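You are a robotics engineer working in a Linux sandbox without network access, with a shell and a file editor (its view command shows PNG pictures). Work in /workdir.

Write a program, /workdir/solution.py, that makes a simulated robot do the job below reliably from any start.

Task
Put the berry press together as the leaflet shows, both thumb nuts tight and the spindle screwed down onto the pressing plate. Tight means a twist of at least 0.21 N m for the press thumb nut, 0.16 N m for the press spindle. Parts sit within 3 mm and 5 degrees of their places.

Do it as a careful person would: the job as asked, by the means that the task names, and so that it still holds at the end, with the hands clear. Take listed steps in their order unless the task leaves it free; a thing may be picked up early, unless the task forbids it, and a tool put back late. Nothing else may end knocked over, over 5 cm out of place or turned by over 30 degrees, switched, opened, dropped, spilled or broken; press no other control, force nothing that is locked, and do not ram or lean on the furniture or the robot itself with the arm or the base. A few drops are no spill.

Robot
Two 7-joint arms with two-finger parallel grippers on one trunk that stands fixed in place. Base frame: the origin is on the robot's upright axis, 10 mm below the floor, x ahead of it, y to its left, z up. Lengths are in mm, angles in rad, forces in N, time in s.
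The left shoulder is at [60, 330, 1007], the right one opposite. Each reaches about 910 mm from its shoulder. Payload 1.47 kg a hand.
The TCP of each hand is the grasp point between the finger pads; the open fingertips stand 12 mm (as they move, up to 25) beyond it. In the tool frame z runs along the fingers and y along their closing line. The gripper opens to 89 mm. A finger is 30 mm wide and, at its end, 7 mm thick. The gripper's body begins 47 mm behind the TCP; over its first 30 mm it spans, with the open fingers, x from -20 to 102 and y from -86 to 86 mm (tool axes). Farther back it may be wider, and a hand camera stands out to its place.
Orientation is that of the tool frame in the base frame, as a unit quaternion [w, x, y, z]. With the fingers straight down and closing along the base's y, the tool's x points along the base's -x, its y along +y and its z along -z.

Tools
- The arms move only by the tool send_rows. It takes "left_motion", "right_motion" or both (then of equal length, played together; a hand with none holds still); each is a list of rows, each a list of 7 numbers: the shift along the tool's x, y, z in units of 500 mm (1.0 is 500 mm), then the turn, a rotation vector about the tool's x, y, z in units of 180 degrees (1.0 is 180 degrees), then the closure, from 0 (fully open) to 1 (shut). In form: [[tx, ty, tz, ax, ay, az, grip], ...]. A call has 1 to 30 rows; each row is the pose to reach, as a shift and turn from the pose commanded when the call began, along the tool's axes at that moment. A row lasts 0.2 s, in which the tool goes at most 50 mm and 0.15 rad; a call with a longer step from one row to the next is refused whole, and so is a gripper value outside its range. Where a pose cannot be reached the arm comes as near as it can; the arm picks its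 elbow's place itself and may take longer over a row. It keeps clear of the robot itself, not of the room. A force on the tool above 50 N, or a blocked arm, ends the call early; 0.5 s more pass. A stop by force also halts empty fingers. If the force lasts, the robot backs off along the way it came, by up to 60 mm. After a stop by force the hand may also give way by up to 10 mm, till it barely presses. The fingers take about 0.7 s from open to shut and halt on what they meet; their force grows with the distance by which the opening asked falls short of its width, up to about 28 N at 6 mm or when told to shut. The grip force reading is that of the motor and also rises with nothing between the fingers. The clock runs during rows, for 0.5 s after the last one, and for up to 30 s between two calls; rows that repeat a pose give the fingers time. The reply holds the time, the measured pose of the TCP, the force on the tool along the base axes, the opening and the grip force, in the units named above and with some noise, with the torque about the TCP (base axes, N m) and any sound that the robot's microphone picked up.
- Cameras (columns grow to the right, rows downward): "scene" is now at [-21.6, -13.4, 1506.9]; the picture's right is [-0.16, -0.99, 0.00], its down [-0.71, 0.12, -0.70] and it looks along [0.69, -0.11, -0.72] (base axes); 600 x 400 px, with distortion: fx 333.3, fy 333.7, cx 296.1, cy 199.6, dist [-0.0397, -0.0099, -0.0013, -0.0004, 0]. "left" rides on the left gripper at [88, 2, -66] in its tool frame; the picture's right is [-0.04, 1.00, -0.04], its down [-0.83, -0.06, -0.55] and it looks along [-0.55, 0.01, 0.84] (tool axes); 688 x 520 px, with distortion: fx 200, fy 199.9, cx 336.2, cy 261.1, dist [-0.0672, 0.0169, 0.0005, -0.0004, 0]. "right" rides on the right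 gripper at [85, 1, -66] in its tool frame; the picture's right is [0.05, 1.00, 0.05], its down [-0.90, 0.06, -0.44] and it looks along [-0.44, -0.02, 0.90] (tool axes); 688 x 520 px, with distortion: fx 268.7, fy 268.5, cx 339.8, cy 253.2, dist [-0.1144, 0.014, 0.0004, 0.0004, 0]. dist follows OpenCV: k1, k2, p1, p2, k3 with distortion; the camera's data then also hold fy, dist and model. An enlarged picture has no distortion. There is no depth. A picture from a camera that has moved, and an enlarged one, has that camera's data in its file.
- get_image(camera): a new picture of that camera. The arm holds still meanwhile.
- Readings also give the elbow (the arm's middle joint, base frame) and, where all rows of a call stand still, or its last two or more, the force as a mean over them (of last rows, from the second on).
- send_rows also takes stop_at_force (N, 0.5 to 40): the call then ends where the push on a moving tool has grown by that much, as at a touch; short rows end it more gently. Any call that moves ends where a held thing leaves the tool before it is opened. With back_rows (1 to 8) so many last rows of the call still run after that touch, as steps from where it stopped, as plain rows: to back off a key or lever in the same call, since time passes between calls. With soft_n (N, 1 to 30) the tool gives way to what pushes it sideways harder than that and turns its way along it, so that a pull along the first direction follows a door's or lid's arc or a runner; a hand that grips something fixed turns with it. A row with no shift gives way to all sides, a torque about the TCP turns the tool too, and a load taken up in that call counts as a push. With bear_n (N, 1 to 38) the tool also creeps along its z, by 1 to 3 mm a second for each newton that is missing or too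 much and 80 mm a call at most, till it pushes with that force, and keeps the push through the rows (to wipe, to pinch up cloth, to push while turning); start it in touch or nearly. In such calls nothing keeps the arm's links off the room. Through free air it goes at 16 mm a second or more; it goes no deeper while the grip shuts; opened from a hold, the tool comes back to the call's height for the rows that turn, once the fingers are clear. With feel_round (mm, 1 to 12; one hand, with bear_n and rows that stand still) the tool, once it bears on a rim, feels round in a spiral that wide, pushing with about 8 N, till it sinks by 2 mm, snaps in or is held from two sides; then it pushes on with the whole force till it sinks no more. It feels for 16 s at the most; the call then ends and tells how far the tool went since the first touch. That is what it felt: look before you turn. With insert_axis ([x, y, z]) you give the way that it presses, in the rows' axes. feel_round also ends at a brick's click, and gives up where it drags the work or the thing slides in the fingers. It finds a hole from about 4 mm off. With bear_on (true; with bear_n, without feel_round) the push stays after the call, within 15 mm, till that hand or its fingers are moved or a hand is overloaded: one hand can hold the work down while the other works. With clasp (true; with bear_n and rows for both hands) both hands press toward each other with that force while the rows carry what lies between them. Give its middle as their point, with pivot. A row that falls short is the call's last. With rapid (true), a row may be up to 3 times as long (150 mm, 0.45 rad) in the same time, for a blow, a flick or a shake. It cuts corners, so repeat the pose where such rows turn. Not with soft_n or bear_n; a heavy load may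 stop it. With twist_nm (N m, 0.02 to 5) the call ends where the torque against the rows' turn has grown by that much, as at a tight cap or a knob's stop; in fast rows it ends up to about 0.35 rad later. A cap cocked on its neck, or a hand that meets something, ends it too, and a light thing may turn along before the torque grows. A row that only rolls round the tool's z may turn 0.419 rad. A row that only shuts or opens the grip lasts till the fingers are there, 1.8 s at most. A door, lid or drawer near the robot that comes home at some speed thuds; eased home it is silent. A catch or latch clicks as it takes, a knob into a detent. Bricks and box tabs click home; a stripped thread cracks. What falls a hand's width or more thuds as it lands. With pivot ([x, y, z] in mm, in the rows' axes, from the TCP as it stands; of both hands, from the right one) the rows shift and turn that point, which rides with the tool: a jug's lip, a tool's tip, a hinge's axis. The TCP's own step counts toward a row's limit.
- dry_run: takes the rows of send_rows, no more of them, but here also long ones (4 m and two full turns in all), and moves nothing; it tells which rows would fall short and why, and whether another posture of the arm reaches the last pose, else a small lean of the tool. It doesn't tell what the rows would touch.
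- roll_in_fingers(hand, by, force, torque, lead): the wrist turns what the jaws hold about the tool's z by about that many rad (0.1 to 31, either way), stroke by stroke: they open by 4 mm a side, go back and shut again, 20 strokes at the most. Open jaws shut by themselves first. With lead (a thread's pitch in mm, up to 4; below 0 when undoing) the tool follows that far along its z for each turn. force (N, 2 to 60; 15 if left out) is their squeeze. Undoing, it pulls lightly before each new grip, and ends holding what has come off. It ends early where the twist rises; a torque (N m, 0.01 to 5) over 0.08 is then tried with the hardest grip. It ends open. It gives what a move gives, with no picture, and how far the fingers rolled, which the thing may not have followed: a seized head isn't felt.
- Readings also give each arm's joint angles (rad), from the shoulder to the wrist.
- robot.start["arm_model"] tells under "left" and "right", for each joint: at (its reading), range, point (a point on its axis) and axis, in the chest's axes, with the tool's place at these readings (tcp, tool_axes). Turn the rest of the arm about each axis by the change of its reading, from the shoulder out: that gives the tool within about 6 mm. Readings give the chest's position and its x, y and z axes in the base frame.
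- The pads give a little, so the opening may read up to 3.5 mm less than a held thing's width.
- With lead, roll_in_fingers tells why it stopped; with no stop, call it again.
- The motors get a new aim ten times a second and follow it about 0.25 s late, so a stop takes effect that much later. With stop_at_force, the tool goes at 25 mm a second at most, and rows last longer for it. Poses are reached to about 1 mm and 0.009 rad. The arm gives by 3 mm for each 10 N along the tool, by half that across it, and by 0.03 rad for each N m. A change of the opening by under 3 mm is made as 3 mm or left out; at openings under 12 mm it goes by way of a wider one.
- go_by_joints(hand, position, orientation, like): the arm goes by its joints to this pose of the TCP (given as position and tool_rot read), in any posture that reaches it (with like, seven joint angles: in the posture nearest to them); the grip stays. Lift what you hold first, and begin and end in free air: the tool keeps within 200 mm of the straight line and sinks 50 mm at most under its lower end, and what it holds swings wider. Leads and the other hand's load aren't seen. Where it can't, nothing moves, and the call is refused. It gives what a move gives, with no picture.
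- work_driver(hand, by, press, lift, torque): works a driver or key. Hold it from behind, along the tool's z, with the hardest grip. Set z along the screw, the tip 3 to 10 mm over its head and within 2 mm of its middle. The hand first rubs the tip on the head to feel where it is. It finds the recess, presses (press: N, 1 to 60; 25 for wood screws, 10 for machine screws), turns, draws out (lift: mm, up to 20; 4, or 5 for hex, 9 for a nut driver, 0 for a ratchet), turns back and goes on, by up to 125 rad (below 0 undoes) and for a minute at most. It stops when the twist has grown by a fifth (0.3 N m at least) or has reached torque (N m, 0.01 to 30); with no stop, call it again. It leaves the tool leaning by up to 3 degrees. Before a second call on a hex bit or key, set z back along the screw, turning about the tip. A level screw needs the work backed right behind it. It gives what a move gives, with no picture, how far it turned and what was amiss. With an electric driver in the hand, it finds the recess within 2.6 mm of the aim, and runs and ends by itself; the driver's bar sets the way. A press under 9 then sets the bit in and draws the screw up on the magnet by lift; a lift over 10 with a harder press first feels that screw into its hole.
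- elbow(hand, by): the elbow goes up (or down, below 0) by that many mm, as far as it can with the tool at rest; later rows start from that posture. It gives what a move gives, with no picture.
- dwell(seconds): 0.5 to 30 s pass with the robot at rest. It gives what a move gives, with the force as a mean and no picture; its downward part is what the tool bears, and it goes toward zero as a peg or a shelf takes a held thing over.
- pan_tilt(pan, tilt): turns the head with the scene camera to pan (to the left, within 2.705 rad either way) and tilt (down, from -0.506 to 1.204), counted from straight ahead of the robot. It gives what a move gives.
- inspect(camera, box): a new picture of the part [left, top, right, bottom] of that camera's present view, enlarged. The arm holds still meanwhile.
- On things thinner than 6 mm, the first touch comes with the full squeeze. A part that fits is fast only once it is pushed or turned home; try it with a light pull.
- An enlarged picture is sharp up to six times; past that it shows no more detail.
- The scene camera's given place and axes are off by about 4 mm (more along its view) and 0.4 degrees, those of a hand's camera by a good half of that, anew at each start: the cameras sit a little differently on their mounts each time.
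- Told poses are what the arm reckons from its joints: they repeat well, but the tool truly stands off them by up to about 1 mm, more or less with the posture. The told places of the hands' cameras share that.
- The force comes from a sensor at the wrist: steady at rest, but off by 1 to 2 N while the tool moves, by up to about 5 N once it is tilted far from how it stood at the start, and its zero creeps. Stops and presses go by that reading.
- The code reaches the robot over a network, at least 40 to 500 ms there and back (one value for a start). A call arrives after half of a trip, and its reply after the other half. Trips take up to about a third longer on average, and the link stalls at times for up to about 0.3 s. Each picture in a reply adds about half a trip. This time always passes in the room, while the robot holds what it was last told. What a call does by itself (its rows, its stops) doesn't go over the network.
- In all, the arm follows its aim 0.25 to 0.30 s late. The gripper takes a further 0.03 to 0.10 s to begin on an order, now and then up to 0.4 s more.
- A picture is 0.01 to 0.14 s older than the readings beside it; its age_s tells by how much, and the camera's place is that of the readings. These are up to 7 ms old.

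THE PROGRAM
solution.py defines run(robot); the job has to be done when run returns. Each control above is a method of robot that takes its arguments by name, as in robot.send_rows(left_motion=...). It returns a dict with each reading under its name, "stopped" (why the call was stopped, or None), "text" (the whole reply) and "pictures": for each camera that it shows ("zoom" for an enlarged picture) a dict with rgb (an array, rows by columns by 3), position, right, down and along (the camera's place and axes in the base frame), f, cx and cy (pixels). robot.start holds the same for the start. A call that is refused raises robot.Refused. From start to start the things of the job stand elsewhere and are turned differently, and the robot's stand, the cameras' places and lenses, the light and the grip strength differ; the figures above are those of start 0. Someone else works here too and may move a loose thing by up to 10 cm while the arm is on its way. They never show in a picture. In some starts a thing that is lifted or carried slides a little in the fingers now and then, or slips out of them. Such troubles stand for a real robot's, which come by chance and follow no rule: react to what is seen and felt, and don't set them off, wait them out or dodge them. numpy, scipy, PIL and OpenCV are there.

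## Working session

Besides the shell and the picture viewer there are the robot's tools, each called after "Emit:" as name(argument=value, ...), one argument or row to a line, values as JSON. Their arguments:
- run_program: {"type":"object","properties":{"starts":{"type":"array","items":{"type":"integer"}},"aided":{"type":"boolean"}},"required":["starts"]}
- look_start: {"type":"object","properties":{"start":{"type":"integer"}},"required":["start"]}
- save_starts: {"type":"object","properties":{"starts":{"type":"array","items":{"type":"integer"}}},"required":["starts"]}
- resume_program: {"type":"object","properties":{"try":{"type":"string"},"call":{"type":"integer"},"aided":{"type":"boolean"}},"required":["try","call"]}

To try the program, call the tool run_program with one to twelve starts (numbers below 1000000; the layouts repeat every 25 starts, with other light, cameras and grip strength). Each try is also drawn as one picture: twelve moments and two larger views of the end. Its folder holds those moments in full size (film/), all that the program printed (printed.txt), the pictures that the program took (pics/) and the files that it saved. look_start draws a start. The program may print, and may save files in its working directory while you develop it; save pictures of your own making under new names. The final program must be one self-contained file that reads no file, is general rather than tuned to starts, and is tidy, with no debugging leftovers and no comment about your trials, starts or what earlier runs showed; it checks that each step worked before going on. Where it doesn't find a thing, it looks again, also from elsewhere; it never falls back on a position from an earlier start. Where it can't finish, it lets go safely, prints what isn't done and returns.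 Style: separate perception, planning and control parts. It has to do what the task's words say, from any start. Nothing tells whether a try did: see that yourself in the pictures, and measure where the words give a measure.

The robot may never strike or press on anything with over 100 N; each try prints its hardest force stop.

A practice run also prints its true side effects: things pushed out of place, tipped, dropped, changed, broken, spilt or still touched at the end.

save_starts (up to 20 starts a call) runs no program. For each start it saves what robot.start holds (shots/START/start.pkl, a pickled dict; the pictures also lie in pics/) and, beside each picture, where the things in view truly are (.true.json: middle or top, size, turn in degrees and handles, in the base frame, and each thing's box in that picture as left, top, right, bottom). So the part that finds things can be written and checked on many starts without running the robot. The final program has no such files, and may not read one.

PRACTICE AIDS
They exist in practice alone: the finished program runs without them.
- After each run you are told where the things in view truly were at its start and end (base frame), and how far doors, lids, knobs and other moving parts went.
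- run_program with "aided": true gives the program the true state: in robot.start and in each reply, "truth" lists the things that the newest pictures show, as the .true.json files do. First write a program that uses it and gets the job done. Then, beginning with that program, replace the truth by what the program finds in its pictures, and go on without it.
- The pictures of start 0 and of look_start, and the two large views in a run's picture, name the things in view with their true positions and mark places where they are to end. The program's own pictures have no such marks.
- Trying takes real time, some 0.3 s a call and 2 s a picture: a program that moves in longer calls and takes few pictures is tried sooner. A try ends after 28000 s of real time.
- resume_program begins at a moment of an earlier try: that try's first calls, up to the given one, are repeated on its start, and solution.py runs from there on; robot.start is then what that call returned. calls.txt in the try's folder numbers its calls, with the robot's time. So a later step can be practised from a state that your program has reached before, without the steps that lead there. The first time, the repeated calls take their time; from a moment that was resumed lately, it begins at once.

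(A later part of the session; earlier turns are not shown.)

```bash
cd /workdir && head -c 29000 src/f_job.py
```

```text
# ======================================================================================
# The job
# ======================================================================================


class Lookout:
    """Moves the cameras about, and keeps the scene up to date with what they show."""

    def __init__(self, body, scene):
        self.body, self.scene = body, scene

    def wait(self, *hands):
        for hand in hands:
            arm, goal = self.body.arms[hand], waiting_pose(hand, self.scene)
            if norm(origin(arm.pose - goal)) > 15 or angle_between(axis(arm.pose, 0), axis(goal, 0)) > 5 * DEG:
                arm.travel(goal, self.scene)
            if arm.opening < WIDEST - 3:
                arm.jaws(WIDEST)

    def turn_of(self, hand):
        """Gives this arm the table to itself."""
        self.wait(*(other for other in HANDS if other != hand))
        return self.body.arms[hand]

    def look_round(self, point, radius, hand=None, rolls=(0, 0, 0)):
        """Views of a point: by the head camera, and from three sides by a hand's."""
        hand = hand or min(HANDS, key=lambda hand: norm(point - SHOULDER[hand]))
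        arm, ahead, views = self.turn_of(hand), heading(point - SHOULDER[hand]), []
        for bearing, slant, roll in zip((-115, 180, 115), (0.5, 0.1, 0.5), rolls):
            like, direction = tool_pose(point, ahead + roll * DEG), Z + slant * towards(ahead + bearing * DEG)
            tool, _ = viewpoint(hand, self.body.cameras[hand].mount, like, point, direction, 250 + radius / 2, self.scene)
            if tool is not None:
                with contextlib.suppress(Mishap):
                    arm.travel(tool, self.scene)
                    views.append(self.body.look(hand, point, radius))
        return views or [self.body.look("scene", point, radius)]

    def watch(self, hand, point, radius):
        """Views of a point from where the cameras now are; the working hand's own camera counts most."""
        views = [self.body.look(name, point, radius) for name in (hand, "scene", *(other for other in HANDS if other != hand))]
        views[0].sway, views[2].sway = 0.3, 1.5
        return views

    def find_pan(self):
        """Finds the pan, and from it the table's height and the size of the press."""
        scene, gaze = self.scene, heading(axis(self.body.cameras["scene"].mount, 2))
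        for distance, aside in itertools.product((800, 550, 1050), (0, 0.35, -0.35)):
            spot = distance * towards(gaze + aside) + (scene.table + 50) * Z
            glance = self.body.look("scene", spot, 230)
            for guess in glimpse_pan(glance, scene, spot):
                scene.things.append(guess)
                views = self.look_round(guess.middle, 135)
                scene.forget(guess)
                pan = size_up_pan(views, guess)
                if pan.match > SURE["pan"]:
                    fit(views + [glance], {pan: Play(4, (0.1, 0.1, 2), 0.01)}, [], (10, 6, 4, 2.5, 1.5, 1.2), calibrate=True)
                    scene.table, scene.size = pan.pose[2, 3], pan.size
                    scene.things.append(pan)
                    return
        raise Mishap("the pan was not found")

    def calibrate(self):
        """Finds how far the cameras are off their told places, from views of the pan by all of them."""
        pan = self.scene.one("pan")
        views = [view for hand in reversed(HANDS) for view in self.look_round(pan.middle, 125, hand, (70, 0, -70))]
        self.wait(*HANDS)
        views.append(self.body.look("scene", pan.middle, 125))
        fit(views, {pan: Play(5, (0.1, 0.1, 3), 0.01)}, self.scene.without(pan), (6, 4, 2.5, 1.5, 1.2, 1, 1), calibrate=True)
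        for thing in self.scene.without(pan):
            thing.pose, thing.size = shift(0, 0, pan.pose[2, 3] - self.scene.table) @ thing.pose, pan.size
        self.scene.table, self.scene.size = pan.pose[2, 3], pan.size

    def glimpse(self, kind, spots):
        """The likeliest thing of this kind in the head camera's views of these spots."""
        found = [thing for spot, view in spots for thing in search([view], self.scene, kind, spot, 250)]
        return max(found, key=lambda thing: thing.match, default=None)

    def find_surroundings(self):
        """Finds the rack, the table's edge and the leaflet; gives a spot for the hoop, the plate and the beam."""
        scene, centre = self.scene, origin(self.scene.one("pan").pose)
        self.wait(*HANDS)
        spots = [(spot, self.body.look("scene", spot, 230)) for spot in (centre + (-150, y, 20) for y in (320, -320))]
        rack = self.glimpse("rack", spots)
        behind = (rack.middle if rack else spots[0][0]) + (300, 0, 130)
        leaflet = self.glimpse("leaflet", [(behind, self.body.look("scene", behind, 280))])
        if leaflet and leaflet.match > SURE["leaflet"]:
            scene.things.append(leaflet)
        hints = [self.glimpse(kind, spots) for kind in ("hoop", "plate", "beam")]
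        self.find(("rack",), rack.middle if rack else spots[0][0])
        if scene.lacks("rack"):
            raise Mishap("the staves' rack was not found")
        self.wait(*HANDS)
        scene.table_edge, _ = find_table_edge([self.body.look("scene", scene.one("rack").world((-70, -260, 0)), 150)], scene)
        return np.mean([hint.middle for hint in hints if hint and hint.match > 0.7 * SURE[hint.kind]] or [spots[1][0]], 0)

    def find(self, kinds, near, fallen=False, looks=None):
        """Looks round a place, and then ever farther off, until all things of these kinds are found."""
        scene = self.scene
        for spot in search_spots(near, scene)[:looks]:
            if not any(map(scene.lacks, kinds)):
                break
            views = self.look_round(spot, 175)
            if fallen:
                self.wait(*HANDS)
                views.append(self.body.look("scene", spot, 175))
                self.review(views, scene.loose())
            for kind in filter(scene.lacks, kinds):
                found = search(views, scene, kind, spot, 160, scene.lacks(kind), fallen)
                scene.things += [thing for thing in found if thing.match > SURE[kind]]

    def review(self, views, things):
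        """Forgets those of the things that the views should show in their places, but don't."""
        for thing in things:
            again = thing.at(thing.pose)
            fit(views, {again: Play(2, 2)}, self.scene.without(thing))
            if again.seen > 100 and not is_there(again):
                self.scene.forget(thing)

    def find_pan_again(self):
        """Finds the pan near where it is thought to be. Gives the views."""
        scene, pan = self.scene, self.scene.one("pan")
        for hand in sorted(HANDS, key=lambda hand: norm(pan.middle - SHOULDER[hand])):
            views = self.look_round(pan.middle, 160, hand)
            turned = [pan.at(pan.pose @ turn(angle * DEG * Z)) for angle in range(-39, 40, 3)]
            found = [pan.at(pan.pose)] + first(6, sweep(views, turned, 110))
            for guess in found:
                riders = [thing.at(guess.pose @ pose) for thing, pose in scene.fitted.items()]
                fit(views, {guess: resting_play(guess, 4)}, riders + scene.without(pan, *scene.fitted))
            best = by_match(found)[0]
            if best.match > SURE["pan"]:
                pan.pose = best.pose
                scene.follow_pan()
                return views
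        raise Mishap("the pan was lost from view")

    def measure(self, hand, thing, play, base=None, poses=()):
        """Brings the thing's pose up to date, together with that of the base that it is on or over."""
        views = self.watch(hand, thing.middle - 10 * Z, thing.shape.radius + (25 if base else 10))
        plays = {thing: play, **({base: Play((2, 2, 0.1), (0.02, 0.02, 0.7))} if base else {})}
        refit(views, thing, plays, self.scene.without(*plays), poses)
        if base not in self.scene.fitted and thing not in self.scene.fitted:
            self.scene.follow_pan()
        for measured in plays:
            if not is_there(measured):
                raise Mishap(f"the {measured.kind} isn't where it should be")

    def measure_held(self, arm, base):
        """Measures how a thing sits between the fingers, where it may have slid or turned."""
        tool, slides = arm.pose, np.arange(-12, 13, 2)
        turns = np.array([turn(angle * DEG * Y) for angle in range(-20, 21, 2)])
        poses = np.vstack([tool @ shift(x, 0, z) @ turns @ arm.grip for x in slides for z in slides])
        self.measure(arm.hand, arm.load, Play((2, 0.15, 2), (0.3, 2, 0.3), axes=tool), base, poses)
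        arm.hold(arm.load)


PUSH = {"stave": 6, "hoop": 6, "plate": 5, "beam": 7, "nut": 3, "spindle": 4}  # N
THREADS = {"nut": (1.25, 0.28), "spindle": (3.7, 0.23)}  # pitch, and the twist to reach in N m
TIGHT_HEIGHT = {"nut": POST_SHOULDER + BEAM_HEIGHT, "spindle": PAN_FLOOR + PLATE_HEIGHT}


class Job:
    """The steps of the leaflet, each checked before the next."""

    def __init__(self, robot):
        self.body, self.scene = Body(robot), Scene()
        self.lookout = Lookout(self.body, self.scene)
        self.lost_at, self.tight = {}, []

    def survey(self):
        """Finds the pan, brings it within reach, and finds the parts."""
        lookout, scene = self.lookout, self.scene
        for hand, arm in self.body.arms.items():
            arm.unwind(waiting_pose(hand, scene))
        lookout.find_pan()
        lookout.find(("hoop", "plate", "beam"), lookout.find_surroundings(), looks=5)
        self.bring_pan_near()
        lookout.calibrate()
        rack = scene.one("rack")
        scene.forget(rack)
        lookout.find(("rack", "stave"), rack.world((80, 10, 0)), looks=4)
        scene.things += [rack] * scene.lacks("rack")
        lookout.find(("spindle", "nut"), rack.world((100, 180, 0)), looks=4)

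    def bring_pan_near(self):
        """Tows the pan by its spout to where the hands can work on it from above."""
        pan, goal = self.scene.one("pan"), pan_goal(self.scene)
        for _ in range(4):
            if dot(origin(pan.pose) - goal, axis(pan.pose, 0)) < 20:
                return
            hand, poses = plan_tow(pan, goal)
            arm = self.lookout.turn_of(hand)
            arm.opening = 50
            arm.travel(poses[0] @ shift(-50 * Z), self.scene)
            if arm.reach(poses[0], 8) < 5:
                arm.jaws(0)
                if abs(arm.gap - 23.5 * pan.size) < 4:
                    lifted = [shift(7 * Z) @ pose for pose in poses[:1] * 3 + poses]
                    arm.send(lifted + [shift(5 * Z + 2 * axis(poses[-1], 0)) @ poses[-1]])
                    moved = arm.pose @ inverse(poses[0]) @ pan.pose
                    pan.pose = frame((*origin(moved)[:2], self.scene.table), Z, axis(moved, 0))
                    self.scene.follow_pan()
                arm.jaws(50)
            arm.move(arm.aim @ shift(-60 * Z))
            self.lookout.find_pan_again()

    def to_do(self, kind):
        """What is still to be done with the things of this kind, in words; None if nothing is."""
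        fitted = [thing for thing in self.scene.fitted if thing.kind == kind]
        missing = len(self.scene.loose(kind)) + self.scene.lacks(kind)
        if missing:
            return f"{missing} x {kind} not in place"
        return f"{kind} not tight" if kind in THREADS and any(thing not in self.tight for thing in fitted) else None

    def do_step(self, kind):
        """Does one step of the leaflet: brings all things of a kind to their seats and, if they have a thread, tightens them."""
        for _ in range(2 * len(self.scene.seats(kind)) + 12):
            if not self.to_do(kind):
                return
            slack = [thing for thing in self.scene.fitted if thing.kind in THREADS and thing not in self.tight]
            thing, move = (slack[0], None) if slack else self.next_move(kind)
            hand = move.hand if move else screwing_pose(thing)[0]
            try:
                self.carry(thing, move) if move else self.screw_down(thing)
            except Mishap as mishap:
                print(f"{mishap}; looking again")
                if move and not isinstance(mishap, Dropped):
                    self.scene.setbacks[kind, hand, move.grasp.tilt] += 1
                self.recover(self.body.arms[hand], thing)
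        raise Mishap(f"too many tries with the {kind}")

    def next_move(self, kind):
        """The thing of this kind to carry next, and how; it looks for more of them if it has to."""
        scene = self.scene
        for looks in (0, 4, None):
            self.lookout.find((kind,), self.lost_at.get(kind, scene.one("rack").middle), True, looks)
            for thing, seat in pair_up(scene.loose(kind), scene.free_seats(kind), scene) if scene.loose(kind) else ():
                move = plan_move(thing, seat, scene)
                if move:
                    return thing, move
        raise Mishap(f"no hand can bring the {kind} to its place" if scene.loose(kind) else f"the {kind} was not found")

    def carry(self, thing, move):
        """Takes the thing to the move's seat; if that can't be done, it goes back to where it was."""
        arm, rack = self.lookout.turn_of(move.hand), self.scene.one("rack")
        self.take(arm, thing, move.grasp)
        relative = inverse(rack.pose) @ thing.pose
        home = Seat(rack, shift(origin(relative) * (1 / rack.size - 1)) @ relative, RAIL_TOP - BOARD_TOP)
        try:
            arm.move(shift(30 * Z) @ arm.aim, 8)
            self.put(arm, move)
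        except Mishap:
            if arm.load:
                self.put(arm, move._replace(seat=home, twin=np.eye(4)), by_sight=False)
            raise
        self.check_seated(arm.hand, thing, move.seat.base)

    def take(self, arm, thing, grasp):
        """Looks at the thing once more, and grips it."""
        arm.opening = grasp.opening
        arm.travel(stand_off(arm.hand, thing.pose @ grasp.pose, grasp, self.scene, thing), self.scene)
        self.lookout.measure(arm.hand, thing, resting_play(thing, 2))
        if arm.reach(thing.pose @ grasp.pose, 5) > 3.5:
            raise Mishap(f"the fingers met something on their way to the {thing.kind}")
        arm.jaws(0)
        if not -3.5 < arm.gap - grasp.width < 2.5:
            self.scene.ghosts += [thing] * (arm.gap < 3)
            raise Mishap(f"the fingers didn't close on the {thing.kind}")
        thing.pose = arm.pose @ grasp.squared(inverse(arm.pose) @ thing.pose)
        arm.hold(thing)

    def put(self, arm, move, by_sight=True):
        """Carries what the arm holds over the seat, lines it up by sight, lowers it by feel and lets go."""
        thing, seat = arm.load, move.seat

        def tool(over_rim, aside=(0, 0, 0)):
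            return shift((seat.depth + over_rim) * Z + aside) @ seat.pose @ move.twin @ inverse(arm.grip)

        def height():
            return thing.middle[2] - thing.at(seat.pose).middle[2]

        arm.travel(eased(arm.hand, tool(28)), self.scene)
        for aside in np.vstack([np.zeros((2, 3)), 1.3 * towards(np.array([0, 2, 1, 3]) * np.pi / 2)]):
            if by_sight:
                arm.send(steps(arm.hand, arm.aim, tool(11), 5), stop_at_force=PUSH[thing.kind])
                self.lookout.measure_held(arm, seat.base)
            arm.settle(tool(4, aside))
            for _ in range(3):
                touched = arm.feel(-(max(height(), -2) + 5) * Z, PUSH[thing.kind], 3)
                if touched and not 2 < height() < seat.depth - 3:
                    break
            if not by_sight or (touched and height() < (np.clip(seat.depth / 2, 2.5, 5) if seat.depth else 5)):
                self.let_go(arm, thing, move.grasp)
                return
            arm.move(shift((seat.depth + 11 - height()) * Z) @ arm.aim, 8)
        raise Mishap(f"the {thing.kind} wouldn't go in")

    def let_go(self, arm, thing, grasp):
        arm.release(grasp.opening)
        arm.move(stand_off(arm.hand, arm.aim, grasp, self.scene, thing), 10)

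    def check_seated(self, hand, thing, base):
        """Looks at a thing that has been put down, and notes it as fitted if it sits in one of its seats."""
        heights = np.array([shift(rise * Z) @ thing.pose for rise in range(-20, 21, 2)])
        self.lookout.measure(hand, thing, Play((1.5, 1.5, 0.7), 1.5), base, heights)
        for seat in self.scene.free_seats(thing.kind):
            offset = thing.middle - thing.at(seat.pose).middle
            if norm(offset[:2]) < 3 and offset[2] < 3 and lean_of(thing) < 5 * DEG:
                self.scene.note_fitted(thing)

    def screw_down(self, thing):
        """Turns a nut or the spindle until it is tight, and sees that it has gone all the way down."""
        hand, tool, grasp = screwing_pose(thing)
        arm = self.lookout.turn_of(hand)
        arm.opening = grasp.opening
        arm.travel(eased(hand, shift(30 * Z) @ tool), self.scene)
        if arm.reach(tool, 4) > 3.5:
            raise Mishap(f"the fingers met something on their way to the {thing.kind}")
        stopped = next(filter(None, (arm.roll(25, *THREADS[thing.kind]) for _ in range(6))), "it turns on and on")
        thing.pose = shift(0, 0, arm.pose[2, 3] - tool[2, 3]) @ thing.pose
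        self.let_go(arm, thing, grasp)
        poses = np.array([thing.pose @ shift(rise * Z) @ turn(roll * DEG * Z) for rise in range(-10, 21, 2) for roll in range(0, 60, 6)])
        self.lookout.measure(hand, thing, Play((1, 1, 2), (1, 1, 5)), self.scene.one("beam"), poses)
        self.scene.note_fitted(thing)
        if "torque asked for" not in stopped:
            raise Mishap(f"the {thing.kind} isn't tight: {stopped}")
        if self.scene.one("pan").local(origin(thing.pose))[2] > TIGHT_HEIGHT[thing.kind] + 3:
            raise Mishap(f"the {thing.kind} has stuck on its way down")
        self.tight.append(thing)

    def get_clear(self, arm):
        """Sets down what the hand may still hold, opens it, and draws it back."""
        if arm.load:
            with contextlib.suppress(Dropped):
                arm.feel((self.scene.table - arm.load.skin[:, 2].min()) * Z, 4, 5)
        arm.release(max(arm.opening, min(arm.gap + 12, WIDEST)))
        arm.send(steps(arm.hand, arm.aim, eased(arm.hand, arm.aim @ shift(-40 * Z)), 10))

    def recover(self, arm, thing):
        """After a mishap with a thing: gets the hand clear, and sees anew how the press and the thing stand."""
        scene = self.scene
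        self.get_clear(arm)
        self.lost_at[thing.kind] = thing.middle
        if norm((thing.middle - scene.one("pan").middle)[:2]) < 170:
            self.lookout.review(self.lookout.find_pan_again(), list(scene.fitted))
            self.bring_pan_near()
        if thing not in scene.fitted:
            scene.forget(thing)
            self.lookout.find((thing.kind,), thing.middle, True, 1)

    def check_press(self):
        """With the hands clear, looks whether all parts are still in their places."""
        self.lookout.review(self.lookout.find_pan_again(), list(self.scene.fitted))
        self.lookout.wait(*HANDS)

    def give_up(self):
        for hand, arm in self.body.arms.items():
            with contextlib.suppress(Mishap):
                self.get_clear(arm)
                self.lookout.wait(hand)


def run(robot):
    job = Job(robot)
    try:
        job.survey()
        for kind in PARTS:
            job.do_step(kind)
        job.check_press()
    except Mishap as mishap:
        print(f"Stopping: {mishap}")
        job.give_up()
    left = list(filter(None, map(job.to_do, PARTS)))
    print(f"Not done: {', '.join(left)}" if left else "The press is together, with the nuts and the spindle tight.")
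```

```bash
cd /workdir && cat dev/recorder.py dev/tools.py dev/lg.sh dev/show.py dev/ed.py dev/p4.py build.sh
```

```text
# ---------------------------------------------------------------- dev recorder
import pickle, time, traceback, sys
np.set_printoptions(precision=1, suppress=True, linewidth=220)
NAMES = dict(pan='press pan', stave='basket stave', hoop='basket hoop', plate='pressing plate', beam='press beam', nut='press thumb nut', spindle='press spindle', rack='stave board')
class R: n = 0; body = None; scene = None; truth = []; t0 = time.time(); log = None
def P(*a):
    print(f"[{R.n} {R.body.readings['time'] if R.body else 0:.0f}s]", *a, file=R.log, flush=True)
def desc(t):
    s = f"{t.kind} {t.middle} yaw {np.degrees(heading(axis(t.pose,0))):.1f} tilt {np.degrees(angle_between(axis(t.pose,2),Z)):.1f} s {t.size:.3f} m {t.match:.2f}/{t.seen}"
    c = [x for x in R.truth if x['name'] == NAMES.get(t.kind)]
    if c:
        x = min(c, key=lambda x: norm(x['centre'] - t.middle)); s += f" | err {t.middle - x['centre']} true yaw {x['yaw']} tilt {x['tilt']}"
    return s
_print = print
def print(*a, **k):
    _print(*a, **k)
    if 'file' not in k and R.log: P('PRINT', *a)
def where():
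    return '>'.join(f.name for f in traceback.extract_stack() if f.name not in ('w', '_look', '_call', 'where', '<listcomp>', 'run', '<module>', '_run_code', '_run_module_as_main'))[-50:]
_call0 = Body.call
def _call(self, control, **a):
    R.body = self
    r = _call0(self, control, **a); R.n += 1; R.last = r
    if r.get('truth'): R.truth = r['truth']['things'] if isinstance(r['truth'], dict) else r['truth']
    if control != 'inspect':
        h = a.get('hand') or ('left' if 'left_motion' in a else 'right')
        P('   ', control, h, len(a.get(h + '_motion', [])), {k: v for k, v in a.items() if 'motion' not in k and k != 'hand'} or '', r[h + '_position'], 'F', r[h + '_wrist_force'], 'gap', r[h + '_finger_gap'],
          'j567', r[h + '_joint angles'][4:], r.get('fingers rolled', ''), r['stopped'] or '', [l[:200] for l in r['text'].split('\n') if not l.startswith(('time', 'left_', 'right_', 'chest', 'head', 'left joints', 'right joints', 'fingers', 'strokes')) and l and not (r['stopped'] and r['stopped'] in l)] or '')
    return r
Body.call = _call
_send0 = Arm.send
def w(self, poses, **k):
    r = _send0(self, poses, **k); e = origin(self.pose - self.aim)
    if norm(e) > 2: P('      off aim', e, np.degrees(rotation_vector(self.pose @ inverse(self.aim))))
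    return r
Arm.send = w
_look0 = Body.look
def _look(self, name, point, radius):
    v = _look0(self, name, point, radius); v.n = R.n
    pic = dict(R.last['pictures']['zoom']); pic['rgb'] = cv2.imencode('.png', pic['rgb'])[1]
    pickle.dump(dict(name=name, pic=pic, point=point, radius=radius, error=self.cameras[name].error, truth=R.truth, where=where(),
                     readings={k: x for k, x in self.readings.items() if k not in ('pictures', 'truth', 'arm_model')},
                     things=[(t.kind, t.pose, t.size) for t in R.scene.things], table=R.scene.table, size=R.scene.size, edge=R.scene.table_edge), open(f'v{R.n:04d}.pkl', 'wb'))
    P('   look', name, np.array(point), radius, where())
    return v
Body.look = _look
def logged(name, show):
    f = globals()[name]
    def w(*a, **k):
        R.depth = getattr(R, 'depth', 0) + 1; t = time.process_time()
        try: r = f(*a, **k)
        finally: R.depth -= 1
        if not R.depth: P(name, f'{time.process_time() - t:.1f}s', show(r, *a, **k))
        return r
    globals()[name] = w
many = lambda ts: ''.join('\n        ' + desc(t) for t in ts)
logged('search', lambda r, v, sc, kind, *a, **k: f'{kind} {[x.n for x in v]}' + many(r))
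logged('glimpse_pan', lambda r, *a: many(r))
logged('size_up_pan', lambda r, *a: many([r]))
logged('fit', lambda r, v, plays, *a, **k: f'{[x.n for x in v]}' + many(plays) + (''.join(f'\n        cam {c.name} {c.error[:3]} {c.error[3:]*1000}' for c in R.body.cameras.values()) if k.get('calibrate') else ''))
logged('refit', lambda r, v, t, plays, *a, **k: f'{[x.n for x in v]}' + many(plays))
logged('find_table_edge', lambda r, *a: f'{origin(r[0])} {np.degrees(heading(axis(r[0],0))):.1f} {r[1]:.2f}')
logged('pan_goal', lambda r, *a: str(r))
logged('plan_move', lambda r, t, *a, **k: desc(t) + (f' -> {r.hand} tilt {r.grasp.tilt} w {r.grasp.width:.0f} goal {origin(r.seat.pose)} on {r.seat.base.kind}' if r else ' NONE'))
_scene0 = Scene.__init__
def _scene(self): _scene0(self); R.scene = self
Scene.__init__ = _scene
_run0 = run
def run(robot):
    R.log = open('log.txt', 'w')
    try: _run0(robot)
    except BaseException: P(traceback.format_exc()); print(traceback.format_exc()[-200:])
    try: R.body.look('scene', R.scene.one('pan').middle, 160); P('END', [(t['name'][-5:], t['centre'], t['yaw'], t['tilt']) for t in R.truth])
    except Exception: pass
    pickle.dump(dict(things=[(t.kind, t.pose, t.size) for t in R.scene.things], table=R.scene.table, size=R.scene.size, edge=R.scene.table_edge, errors={n: c.error for n, c in R.body.cameras.items()}), open('end.pkl', 'wb'))
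    print(f'real {time.time() - R.t0:.0f}s cpu {time.process_time():.0f}s')
import sys,pickle,glob,time,json; sys.path.insert(0,'/workdir')
import core
from core import *
from mont import mont
np.set_printoptions(precision=1,suppress=True,linewidth=200)
NAMES = dict(pan='press pan', stave='basket stave', hoop='basket hoop', plate='pressing plate', beam='press beam', nut='press thumb nut', spindle='press spindle', rack='stave board')
def rgb(v):
    o=np.float32([[0.58, 0.58, 0.58], [1.2, -1.2, 0], [0.55, 0.55, -1.1]])
    return v.rgb if hasattr(v,'rgb') else np.clip((v.image@np.linalg.inv(o).T)**2/255,0,255).astype(np.uint8)
def draw(v,things,others=(),k=1.5):
    im=cv2.resize(rgb(v)[...,::-1],None,fx=k,fy=k,interpolation=cv2.INTER_CUBIC)
    for t in things:
        p,_=t.outline(origin(v.pose)); p=p[v.shows(p,[o for o in list(things)+list(others) if o is not t])]
        for u in v.project(p): cv2.circle(im,tuple(int(round(x)) for x in ((u+.5)*k-.5)*16),20,(0,255,0),-1,cv2.LINE_AA,4)
    return im
def crop(v,things,others=(),k=3,r=None):
    t=things[0]; im=draw(v,things,others,k); u=(v.project(t.middle)+.5)*k; h=int(k*(r or 1.3*t.shape.radius)*v.focal/apply(inverse(v.pose),t.middle)[2])
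    return cv2.getRectSubPix(im,(2*h,2*h),tuple(map(float,u)))
def desc(t,truth=()):
    s = f"{t.kind} {t.middle} yaw {np.degrees(heading(axis(t.pose,0))):.1f} tilt {np.degrees(angle_between(axis(t.pose,2),Z)):.1f} s {t.size:.3f} m {t.match:.2f}/{t.seen}"
    c = [x for x in truth if x['name'] == NAMES.get(t.kind)]
    if c:
        x = min(c, key=lambda x: norm(x['centre'] - t.middle)); s += f" | err {t.middle - x['centre']} true yaw {x['yaw']} tilt {x['tilt']}"
    return s
class Run:
    def __init__(s,name):
        s.dir=glob.glob(f'/workdir/runs/{name}')[0]; s.cams={}
        s.ns=sorted(int(f[-8:-4]) for f in glob.glob(s.dir+'/v????.pkl'))
    def rec(s,n): return pickle.load(open(f'{s.dir}/v{n:04d}.pkl' if n!='end' else s.dir+'/end.pkl','rb'))
    def view(s,n):
        d=s.rec(n); d['pic']['rgb']=cv2.imdecode(d['pic']['rgb'],1); c=d['name']
        if c not in s.cams: s.cams[c]=Camera(c,d['pic'],np.eye(4))
        s.cams[c].error=d['error'].copy()
        class B: readings=d['readings']
        v=View(s.cams[c],d['pic'],d['point'],[x for h in HANDS for x in Arm(B,h).solids()]); v.rgb=d['pic']['rgb']; v.n=n; v.truth=d['truth']; v.point=d['point']; v.tools={h:Arm(B,h).pose for h in HANDS}; v.where=d['where']
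        return v
    def scene(s,n):
        d=s.rec(n); sc=Scene(); sc.things=[Thing(*t) for t in d['things']]; sc.table,sc.size,sc.table_edge=d['table'],d['size'],d['edge']; return sc
import os
if os.path.exists('/workdir/v/a.png'): os.remove('/workdir/v/a.png')
def sheet(ims,cols=3,w=600,out='/workdir/v/a.png'):
    ims=[cv2.resize(i,(w,int(w*i.shape[0]/i.shape[1])),interpolation=cv2.INTER_AREA) for i in ims]; h=max(i.shape[0] for i in ims)
    ims=[cv2.copyMakeBorder(i,0,h-i.shape[0],0,0,0) for i in ims]; ims+=[ims[0]*0]*(-len(ims)%cols)
    cv2.imwrite(out,np.vstack([np.hstack(ims[i:i+cols]) for i in range(0,len(ims),cols)]))
def true_of(v,kind,near=None):
    c=[x for x in v.truth if x['name']==NAMES[kind]]; return min(c,key=lambda x:norm(x['centre']-(v.point if near is None else near)))
#!/bin/bash
# lg.sh run from to : log lines between call numbers, shortened
awk -v a=$2 -v b=$3 '/^\[/{split(substr($1,2),x," "); n=x[1]+0} n>=a&&n<=b' /workdir/runs/$1/log.txt | grep -v " look \|off aim" | sed -e 's/stopped in row \([0-9]*\) ([a-z]* hand): the force on the tool changed.*/TOUCH \1/' -e 's/send_rows/s/' -e "s/'stop_at_force': //" -e 's/j567 \[[^]]*\]//' -e 's/  */ /g' | cut -c1-${4:-200}
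# show.py run kind n... : crops round the thing of this kind nearest the view's point, with the scene as it was after (next record)
from tools import *
r=Run(sys.argv[1]); kind=sys.argv[2]; ims=[]
ns=[int(a) for a in sys.argv[3:] if a.isdigit()]
for n in ns:
    v=r.view(n); sc=r.scene(n)
    ts=sorted(sc.all(kind),key=lambda t:norm(t.middle-v.point))[:1] if kind!='all' else sc.things
    im=draw(v,ts if 'raw' not in sys.argv else [],sc.things,1); cv2.putText(im,f'{n} {v.camera.name}',(5,18),0,.6,(255,255,0),2); ims.append(cv2.resize(im,(640,int(640*im.shape[0]/im.shape[1]))))
ims=[cv2.copyMakeBorder(i,0,484-i.shape[0],0,0,0) for i in ims]; ims+=[ims[0]*0]*(-len(ims)%3)
cv2.imwrite('/workdir/v/a.png',np.vstack([np.hstack(ims[i:i+3]) for i in range(0,len(ims),3)]))
def sub(p,*pairs):
    p='/workdir/'+p; s=open(p).read()
    for a,b in pairs:
        assert a in s,(p,a); s=s.replace(a,b)
    open(p,'w').write(s)
def between(p,a,b,new):
    p='/workdir/'+p; s=open(p).read(); i=s.index(a); j=s.index(b,i) if b else len(s)
    open(p,'w').write(s[:i]+new+s[j:])
# kinematic dry run of the plans on surveyed scenes
from tools import *
import sys
def sim(sc,verbose=True):
    pose={h:waiting_pose(h,sc) for h in HANDS}; out=[]
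    for kind in ("stave","hoop","plate","beam","nut","spindle"):
        for it in range(20):
            loose=[t for t in sc.all(kind) if t not in sc.fitted]
            if not loose: break
            t0=time.time()
            for thing,seat in pair_up(loose,sc.free_seats(kind),sc):
                m=plan_move(thing,seat,sc)
                if m: break
            if not m: out.append(f'{kind} FAIL'); thing.pose=seat.pose; sc.note_fitted(thing); continue
            h=m.hand; T=thing.pose@m.grasp.pose
            o=[x for x in HANDS if x!=h][0]; bad=''
            if route(o,pose[o],waiting_pose(o,sc),40,sc) is None: bad+=' PARK!'
            pose[o]=waiting_pose(o,sc)
            if route(h,pose[h],stand_off(h,T,m.grasp,sc,thing),m.grasp.opening,sc) is None: bad+=' R1!'
            thing.pose=shift(30*Z)@thing.pose; G=m.seat.pose@m.twin@m.grasp.pose
            if route(h,shift(30*Z)@T,eased(h,shift((m.seat.depth+25)*Z)@G),m.grasp.width,sc,thing) is None: bad+=' R2!'
            thing.pose=m.seat.pose@m.twin; pose[h]=stand_off(h,G,m.grasp,sc,thing)
            if m.seat is seat: sc.note_fitted(thing)
            out.append(f"{kind[:2]}:{h[0]}{m.grasp.tilt}{'' if m.seat is seat else '(rest)'}{bad}"+(f'[{time.time()-t0:.0f}s]' if time.time()-t0>4 else ''))
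        if kind in THREADS:
            for t in sc.all(kind): h,T,g=screwing_pose(t); out.append(f'screw {h[0]}{posture(h,T)[0]:.0f}')
    print(' '.join(out))
if __name__=='__main__':
  for d in sorted(glob.glob('../runs/019_*'))+['../runs/017_start1']:
    r=Run(d[8:]); sc=r.scene('end')
    ns=[n for n in r.ns if r.rec(n)['where'].endswith('survey>find>look_round')]; ns=ns[6:9]
    sc.forget(*sc.all('nut'),*sc.all('spindle')); v=[r.view(n) for n in ns]
    for k in('spindle','nut'):
        f=search(v,sc,k,v[0].point,160,sc.lacks(k)); sc.things+=f
        for t in f: print('   ',desc(t,v[1].truth))
    print(d); t=time.time(); sim(sc); print(round(time.time()-t))
#!/bin/sh
# build.sh [dev]  : dev adds the recorder
cd /workdir; cat src/*.py > core.py
if [ "$1" = dev ]; then cat core.py dev/recorder.py $2 > solution.py; else cp core.py solution.py; fi
python3 -c "import ast;ast.parse(open('solution.py').read())"; wc -l solution.py
```

```bash
cd /workdir && ls runs/022_start1 | head -20; grep -n "plan_move\|PRINT" runs/022_start1/log.txt | cut -c1-220
```

```text
calls.txt
end.pkl
film
film.png
log.txt
pics
printed.txt
solution.py
v0003.pkl
v0005.pkl
v0007.pkl
v0009.pkl
v0012.pkl
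v0013.pkl
v0014.pkl
v0017.pkl
v0019.pkl
v0021.pkl
v0023.pkl
v0025.pkl
170:[81 193s] plan_move 0.1s stave [612.8 128.3 789.7] yaw -87.3 tilt 0.0 s 0.932 m 0.71/275 | err [-0.2  0.3 -1.3] true yaw 93.0 tilt 0 -> left tilt 7 w 9 goal [ 588.5 -132.3  771.8] on pan
207:[107 254s] plan_move 0.1s stave [650.1 209.3 789.7] yaw -87.0 tilt 0.0 s 0.932 m 0.77/248 | err [ 0.1  0.3 -1.3] true yaw -87.0 tilt 0 -> left tilt 0 w 9 goal [605.8 -30.5 771.9] on pan
244:[129 291s] plan_move 0.1s stave [654.6 130.6 789.7] yaw -86.7 tilt 0.0 s 0.932 m 0.77/261 | err [-0.4 -0.4 -1.3] true yaw -87.0 tilt 0 -> left tilt 0 w 9 goal [571.  -56.2 772.1] on pan
276:[152 327s] plan_move 0.1s stave [692.  211.9 789.7] yaw -87.2 tilt 0.0 s 0.932 m 0.76/250 | err [-0.  -0.1 -1.3] true yaw -87.0 tilt 0 -> left tilt 0 w 9 goal [564.7 -97.1 772.1] on pan
307:[174 362s] plan_move 0.1s stave [696.6 132.8 789.7] yaw -86.5 tilt 0.0 s 0.932 m 0.77/258 | err [ 0.6 -0.2 -1.3] true yaw -87.0 tilt 0 -> left tilt 0 w 9 goal [648.3 -37.2 772.2] on pan
336:[194 394s] plan_move 0.1s stave [570.8 125.6 789.7] yaw -85.9 tilt 0.0 s 0.932 m 0.69/265 | err [-1.2 -0.4 -1.3] true yaw -85.0 tilt 0 -> right tilt 0 w 9 goal [ 629.9 -139.6  772.2] on pan
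378:[220 444s] plan_move 0.6s stave [566.3 204.3 789.7] yaw -88.8 tilt 0.0 s 0.932 m 0.72/261 | err [-0.7 -0.7 -1.3] true yaw 92.0 tilt 0 -> left tilt 0 w 37 goal [571.2 122.4 743.2] on rack
411:[244 485s] plan_move 0.1s stave [591.4 220.2 789.7] yaw -87.1 tilt 0.0 s 0.932 m 0.68/268 | err [-0.6 -0.8 -1.3] true yaw 93.0 tilt 0 -> left tilt 14 w 9 goal [672.4 -72.4 772.2] on pan
442:[266 520s] plan_move 0.1s stave [570.1 122.4 790.5] yaw -86.7 tilt 0.2 s 0.932 m 0.51/243 | err [-0.9 -0.6 -0.5] true yaw 93.0 tilt 0 -> right tilt 0 w 9 goal [ 664.9 -114.1  772.3] on pan
550:[340 632s] PRINT the stave wouldn't go in; looking again
585:[354 663s] plan_move 0.1s stave [571.3 115.3 789.7] yaw -86.8 tilt 0.0 s 0.932 m 0.63/353 | err [-0.7 -0.7 -1.3] true yaw 94.0 tilt 0 -> right tilt 7 w 9 goal [ 665.  -114.8  772.3] on pan
617:[376 704s] plan_move 0.3s hoop [ 757.7 -478.3  752.1] yaw -180.0 tilt 0.1 s 0.932 m 0.88/348 | err [ 1.7 -0.3 -1.9] true yaw -89.0 tilt 0 -> right tilt 0 w 20 goal [618.  -85.  850.6] on pan
649:[399 740s] plan_move 0.1s plate [ 757.3 -322.1  788.8] yaw -180.0 tilt 0.4 s 0.932 m 0.83/340 | err [ 2.3  0.9 -3.2] true yaw -89.0 tilt 0 -> right tilt 8 w 33 goal [618.6 -85.8 790. ] on pan
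680:[421 777s] plan_move 0.0s beam [ 639.4 -434.   764.7] yaw -168.1 tilt 0.1 s 0.932 m 0.94/522 | err [ 0.4 -0.  -1.3] true yaw -78.0 tilt 0 -> right tilt 0 w 30 goal [618.1 -85.2 890.3] on pan
713:[445 816s] plan_move 0.1s nut [632.1 364.4 740.2] yaw 180.0 tilt 1.6 s 0.932 m 0.67/186 | err [ 0.1 -0.6 -0.8] true yaw -107.0 tilt 0 -> left tilt 0 w 27 goal [635.4  10.8 917.1] on pan
808:[510 912s] PRINT the nut wouldn't go in; looking again
828:[521 930s] plan_move 0.3s nut [625.3 264.4 751.7] yaw 180.0 tilt 2.1 s 0.932 m 0.73/186 | err [-0.7 -0.6 -0.3] true yaw -170.0 tilt 0 -> left tilt 8 w 27 goal [635.3  10.4 917.1] on pan
835:[525 943s] PRINT the nut isn't where it should be; looking again
859:[536 965s] plan_move 0.2s nut [682.4 287.3 752.3] yaw 180.0 tilt 0.6 s 0.932 m 0.66/254 | err [-0.6 -0.7  0.3] true yaw -168.0 tilt 0 -> left tilt 0 w 27 goal [635.3  10.4 917.1] on pan
909:[567 1150s] plan_move 0.9s nut [567.7 213.  755.8] yaw -178.5 tilt 88.3 s 0.932 m 0.71/154 | err [ -66.3 -153.    14.8] true yaw -102.0 tilt 0 NONE
910:[567 1150s] plan_move 0.9s nut [567.7 213.  755.8] yaw -178.5 tilt 88.3 s 0.932 m 0.71/154 | err [ -66.3 -153.    14.8] true yaw -102.0 tilt 0 NONE
911:[567 1150s] plan_move 0.9s nut [567.7 213.  755.8] yaw -178.5 tilt 88.3 s 0.932 m 0.71/154 | err [ -66.3 -153.    14.8] true yaw -102.0 tilt 0 NONE
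912:[567 1150s] PRINT Stopping: no hand can bring the nut to its place
922:[575 1170s] PRINT Not done: 1 x nut not in place, 1 x spindle not in place
925:[576 1170s] PRINT real 1404s cpu 92s
```

```bash
cd /workdir && dev/lg.sh 022_start1 266 345 190
```

```text
[266 520s] refit 0.5s [264, 265, 266]
 stave [672.4 -72.3 819.2] yaw -77.4 tilt 0.2 s 0.932 m 0.61/176 | err [-0.6 0.7 -0.8] true yaw 103.0 tilt 0
 pan [605.1 -82.3 840.9] yaw -9.7 tilt 0.1 s 0.932 m 0.59/542 | err [-0.9 0.7 12.9] true yaw -100.0 tilt 0
[266 520s] plan_move 0.1s stave [570.1 122.4 790.5] yaw -86.7 tilt 0.2 s 0.932 m 0.51/243 | err [-0.9 -0.6 -0.5] true yaw 93.0 tilt 0 -> right tilt 0 w 9 goal [ 664.9 -114.1 772.3] on pan
[267 527s] s left 20 [528.7, 228.7, 1079.1] F [0.4, 0.0, -0.5] gap 21.3 
[268 531s] s left 14 [397.6, 497.5, 1081.0] F [0.3, 0.2, -0.3] gap 21.3 
[269 533s] s left 2 [397.7, 497.3, 1081.1] F [0.4, 0.2, -0.3] gap 88.9 
[270 538s] s right 20 [504.1, -118.6, 1077.2] F [-0.1, 0.6, 0.2] gap 21.6 
[271 543s] s right 19 [571.1, 122.2, 879.3] F [0.2, 0.8, 0.9] gap 21.6 
[274 543s] refit 0.0s [272, 273, 274]
 stave [570.9 122. 790.5] yaw -86.5 tilt 0.2 s 0.932 m 0.70/237 | err [-0.1 -1. -0.5] true yaw 93.0 tilt 0
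[275 546s] s right 2 {8} [569.9, 121.7, 878.0] F [-0.2, 0.6, 0.1] gap 21.6 
[276 547s] s right 2 {8} [570.1, 121.7, 879.2] F [-0.1, 0.6, 0.1] gap 21.6 
[277 550s] s right 9 {5} [570.3, 122.3, 836.3] F [0.0, 0.5, 0.3] gap 21.6 
[278 551s] s right 2 [570.4, 122.2, 836.7] F [-0.1, 0.4, 0.2] gap 9.1 
[279 553s] s right 4 [571.1, 122.1, 866.3] F [-0.1, 0.9, 0.0] gap 9.1 
[280 558s] s right 20 [665.5, -114.0, 939.7] F [-0.1, 0.7, 0.2] gap 9.1 
[281 559s] s right 1 [665.1, -114.6, 909.8] F [0.0, 0.6, -0.1] gap 9.1 
[282 561s] s right 4 {6} [665.3, -114.1, 893.9] F [0.0, 0.7, 0.0] gap 9.1 
[285 561s] refit 0.5s [283, 284, 285]
 stave [ 669.3 -107.7 854.5] yaw -122.2 tilt 1.7 s 0.932 m 0.63/128 | err [3.3 6.3 5.5] true yaw 58.0 tilt 0
 pan [605. -82.8 840.9] yaw -9.6 tilt 0.1 s 0.932 m 0.55/461 | err [-1. 0.2 12.9] true yaw -100.0 tilt 0
[286 565s] s right 5 {8} [662.5, -119.6, 881.8] F [1.8, 1.9, 1.5] gap 9.1 
[287 566s] s right 2 {8} [662.0, -119.7, 881.9] F [2.8, 2.1, 4.3] gap 9.1 
[288 567s] s right 2 {8} [662.6, -119.7, 881.8] F [3.4, 2.6, 5.6] gap 9.1 
[289 568s] s right 10 {6} [662.4, -120.1, 882.1] F [3.0, 1.9, 0.5] gap 9.1 TOUCH 3
[290 570s] s right 1 [661.7, -120.5, 886.0] F [2.8, 2.1, 0.1] gap 9.1 
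[291 571s] s right 1 {6} [661.3, -120.4, 886.3] F [3.9, 2.1, 0.0] gap 9.1 
[294 571s] refit 0.5s [292, 293, 294]
 stave [ 664.9 -114.6 846.4] yaw -122.3 tilt 0.8 s 0.932 m 0.50/139 | err [3.9 6.4 5.4] true yaw 58.0 tilt 1
 pan [605.2 -82.9 840.9] yaw -9.6 tilt 0.1 s 0.932 m 0.56/464 | err [-0.8 0.1 12.9] true yaw -100.0 tilt 0
[295 574s] s right 3 {8} [662.1, -118.7, 882.9] F [5.3, 3.2, 1.5] gap 9.1 
[296 575s] s right 2 {8} [662.3, -120.1, 881.4] F [5.2, 3.2, 2.8] gap 9.1 
[297 577s] s right 10 {6} [662.7, -120.6, 881.4] F [0.7, 0.5, 0.7] gap 9.1 TOUCH 3
[298 578s] s right 1 [662.2, -120.2, 887.5] F [-0.1, 0.5, 0.0] gap 9.1 
[299 579s] s right 1 {6} [662.3, -120.1, 888.4] F [1.8, 1.1, 0.6] gap 9.1 
[302 579s] refit 0.5s [300, 301, 302]
 stave [ 669.7 -108. 847. ] yaw -121.8 tilt 2.4 s 0.932 m 0.56/140 | err [ 7.7 13. 5. ] true yaw 58.0 tilt 1
 pan [605.1 -83. 840.9] yaw -9.6 tilt 0.1 s 0.932 m 0.55/461 | err [-0.9 -0. 12.9] true yaw -100.0 tilt 0
[303 583s] s right 4 {8} [659.8, -126.8, 882.3] F [5.3, 2.1, 1.3] gap 9.1 
[304 584s] s right 2 {8} [658.9, -127.2, 882.6] F [6.8, 2.8, 2.5] gap 9.6 
[305 585s] s right 2 {8} [658.2, -128.6, 882.8] F [7.8, 3.0, 3.8] gap 9.6 
[306 587s] s right 10 {6} [658.6, -128.6, 882.5] F [1.3, 0.6, 0.6] gap 9.1 TOUCH 3
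[307 588s] s right 1 [658.9, -128.6, 887.6] F [0.2, 0.6, 0.1] gap 9.1 
[308 589s] s right 1 {6} [658.0, -128.4, 889.1] F [2.4, 0.6, 1.0] gap 9.1 
[311 589s] refit 0.5s [309, 310, 311]
 stave [ 663.9 -119.2 847. ] yaw -121.9 tilt 9.1 s 0.932 m 0.53/140 | err [3.9 6.8 3. ] true yaw 58.0 tilt 4
 pan [605. -83. 840.9] yaw -9.6 tilt 0.1 s 0.932 m 0.56/483 | err [-1. 0. 12.9] true yaw -100.0 tilt 0
[312 592s] s right 4 {8} [663.6, -117.3, 886.2] F [6.2, 1.7, 2.2] gap 9.6 
[313 594s] s right 2 {8} [662.9, -117.8, 885.3] F [8.0, 2.3, 2.7] gap 9.6 
[314 595s] s right 2 {8} [661.3, -119.8, 883.7] F [8.7, 1.4, 2.4] gap 9.9 
[315 597s] s right 9 {6} [662.0, -119.5, 881.2] F [2.1, 0.3, 0.2] gap 9.1 TOUCH 4
[316 598s] s right 2 [661.7, -119.2, 890.2] F [0.4, 0.8, 0.1] gap 9.1 
[317 599s] s right 1 {6} [662.8, -117.9, 890.5] F [0.3, 0.6, 0.3] gap 9.1 
[320 599s] refit 0.5s [318, 319, 320]
 stave [ 664.2 -114.8 848.9] yaw -122.4 tilt 0.5 s 0.932 m 0.55/138 | err [2.2 4.2 2.9] true yaw 58.0 tilt 1
 pan [605.1 -82.8 840.9] yaw -9.6 tilt 0.1 s 0.932 m 0.54/444 | err [-0.9 0.2 12.9] true yaw -100.0 tilt 0
[321 602s] s right 3 {8} [662.8, -116.7, 882.0] F [0.0, 0.5, 0.0] gap 9.1 
[322 604s] s right 9 {6} [663.1, -116.5, 880.7] F [0.0, 0.5, 0.4] gap 9.1 TOUCH 4
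[323 605s] s right 2 [662.9, -116.5, 889.4] F [0.0, 0.7, 0.0] gap 9.1 
[324 606s] s right 1 {6} [662.8, -117.4, 888.8] F [0.2, 0.7, 0.0] gap 9.1 
[327 606s] refit 0.5s [325, 326, 327]
 stave [ 664.8 -114.1 847.9] yaw -121.9 tilt 0.1 s 0.932 m 0.53/143 | err [2.8 4.9 3.9] true yaw 58.0 tilt 1
 pan [605.1 -83. 840.9] yaw -9.6 tilt 0.1 s 0.932 m 0.53/443 | err [-0.9 -0. 12.9] true yaw -100.0 tilt 0
[328 610s] s right 3 {8} [663.4, -118.8, 881.3] F [-0.1, 0.7, 0.2] gap 9.1 
[329 611s] s right 2 {8} [663.4, -120.1, 881.5] F [0.3, 0.8, 0.2] gap 9.1 
[330 612s] s right 9 {6} [663.8, -119.9, 880.9] F [0.3, 0.6, 0.3] gap 9.1 TOUCH 3
[331 614s] s right 1 [663.7, -120.1, 887.6] F [0.0, 0.7, -0.1] gap 9.1 
[332 618s] s right 20 [568.8, 118.2, 907.7] F [-0.3, 0.8, 0.6] gap 9.1 
[333 620s] s right 1 [569.0, 117.0, 878.9] F [-0.1, 0.7, 0.1] gap 9.1 
[334 622s] s right 6 {8} [570.6, 118.8, 856.5] F [-0.1, 0.7, 0.0] gap 9.1 
[335 623s] s right 2 {8} [570.7, 118.6, 855.2] F [-0.2, 0.6, 0.1] gap 9.1 
[336 626s] s right 10 {6} [571.2, 118.3, 835.7] F [-0.1, 0.6, 0.6] gap 9.1 TOUCH 10
[337 627s] s right 4 {6} [571.3, 118.3, 835.7] F [-0.2, 0.6, 0.5] gap 9.1 TOUCH 3
[338 629s] s right 4 {6} [571.3, 118.3, 835.7] F [0.0, 0.4, 0.5] gap 9.1 TOUCH 3
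[339 630s] s right 2 [571.3, 118.3, 835.6] F [-0.2, 0.7, 0.4] gap 21.3 
[340 632s] s right 5 [570.0, 124.4, 877.8] F [-0.2, 0.8, 0.1] gap 21.3 
[340 632s] PRINT the stave wouldn't go in; looking again
[341 634s] s right 2 [570.0, 124.0, 877.6] F [-0.1, 0.6, 0.3] gap 33.3 
[342 635s] s right 4 [567.4, 128.7, 916.5] F [-0.1, 0.4, 0.1] gap 33.3 
[343 640s] s right 20 [464.0, -251.4, 1015.0] F [-0.1, 0.8, 0.4] gap 33.3 
[344 644s] s right 13 [397.1, -499.4, 1078.4] F [-0.2, 0.8, 0.3] gap 33.3 
[345 645s] s right 2 [397.3, -499.8, 1078.4] F [-0.1, 0.9, 0.3] gap 88.9 
```

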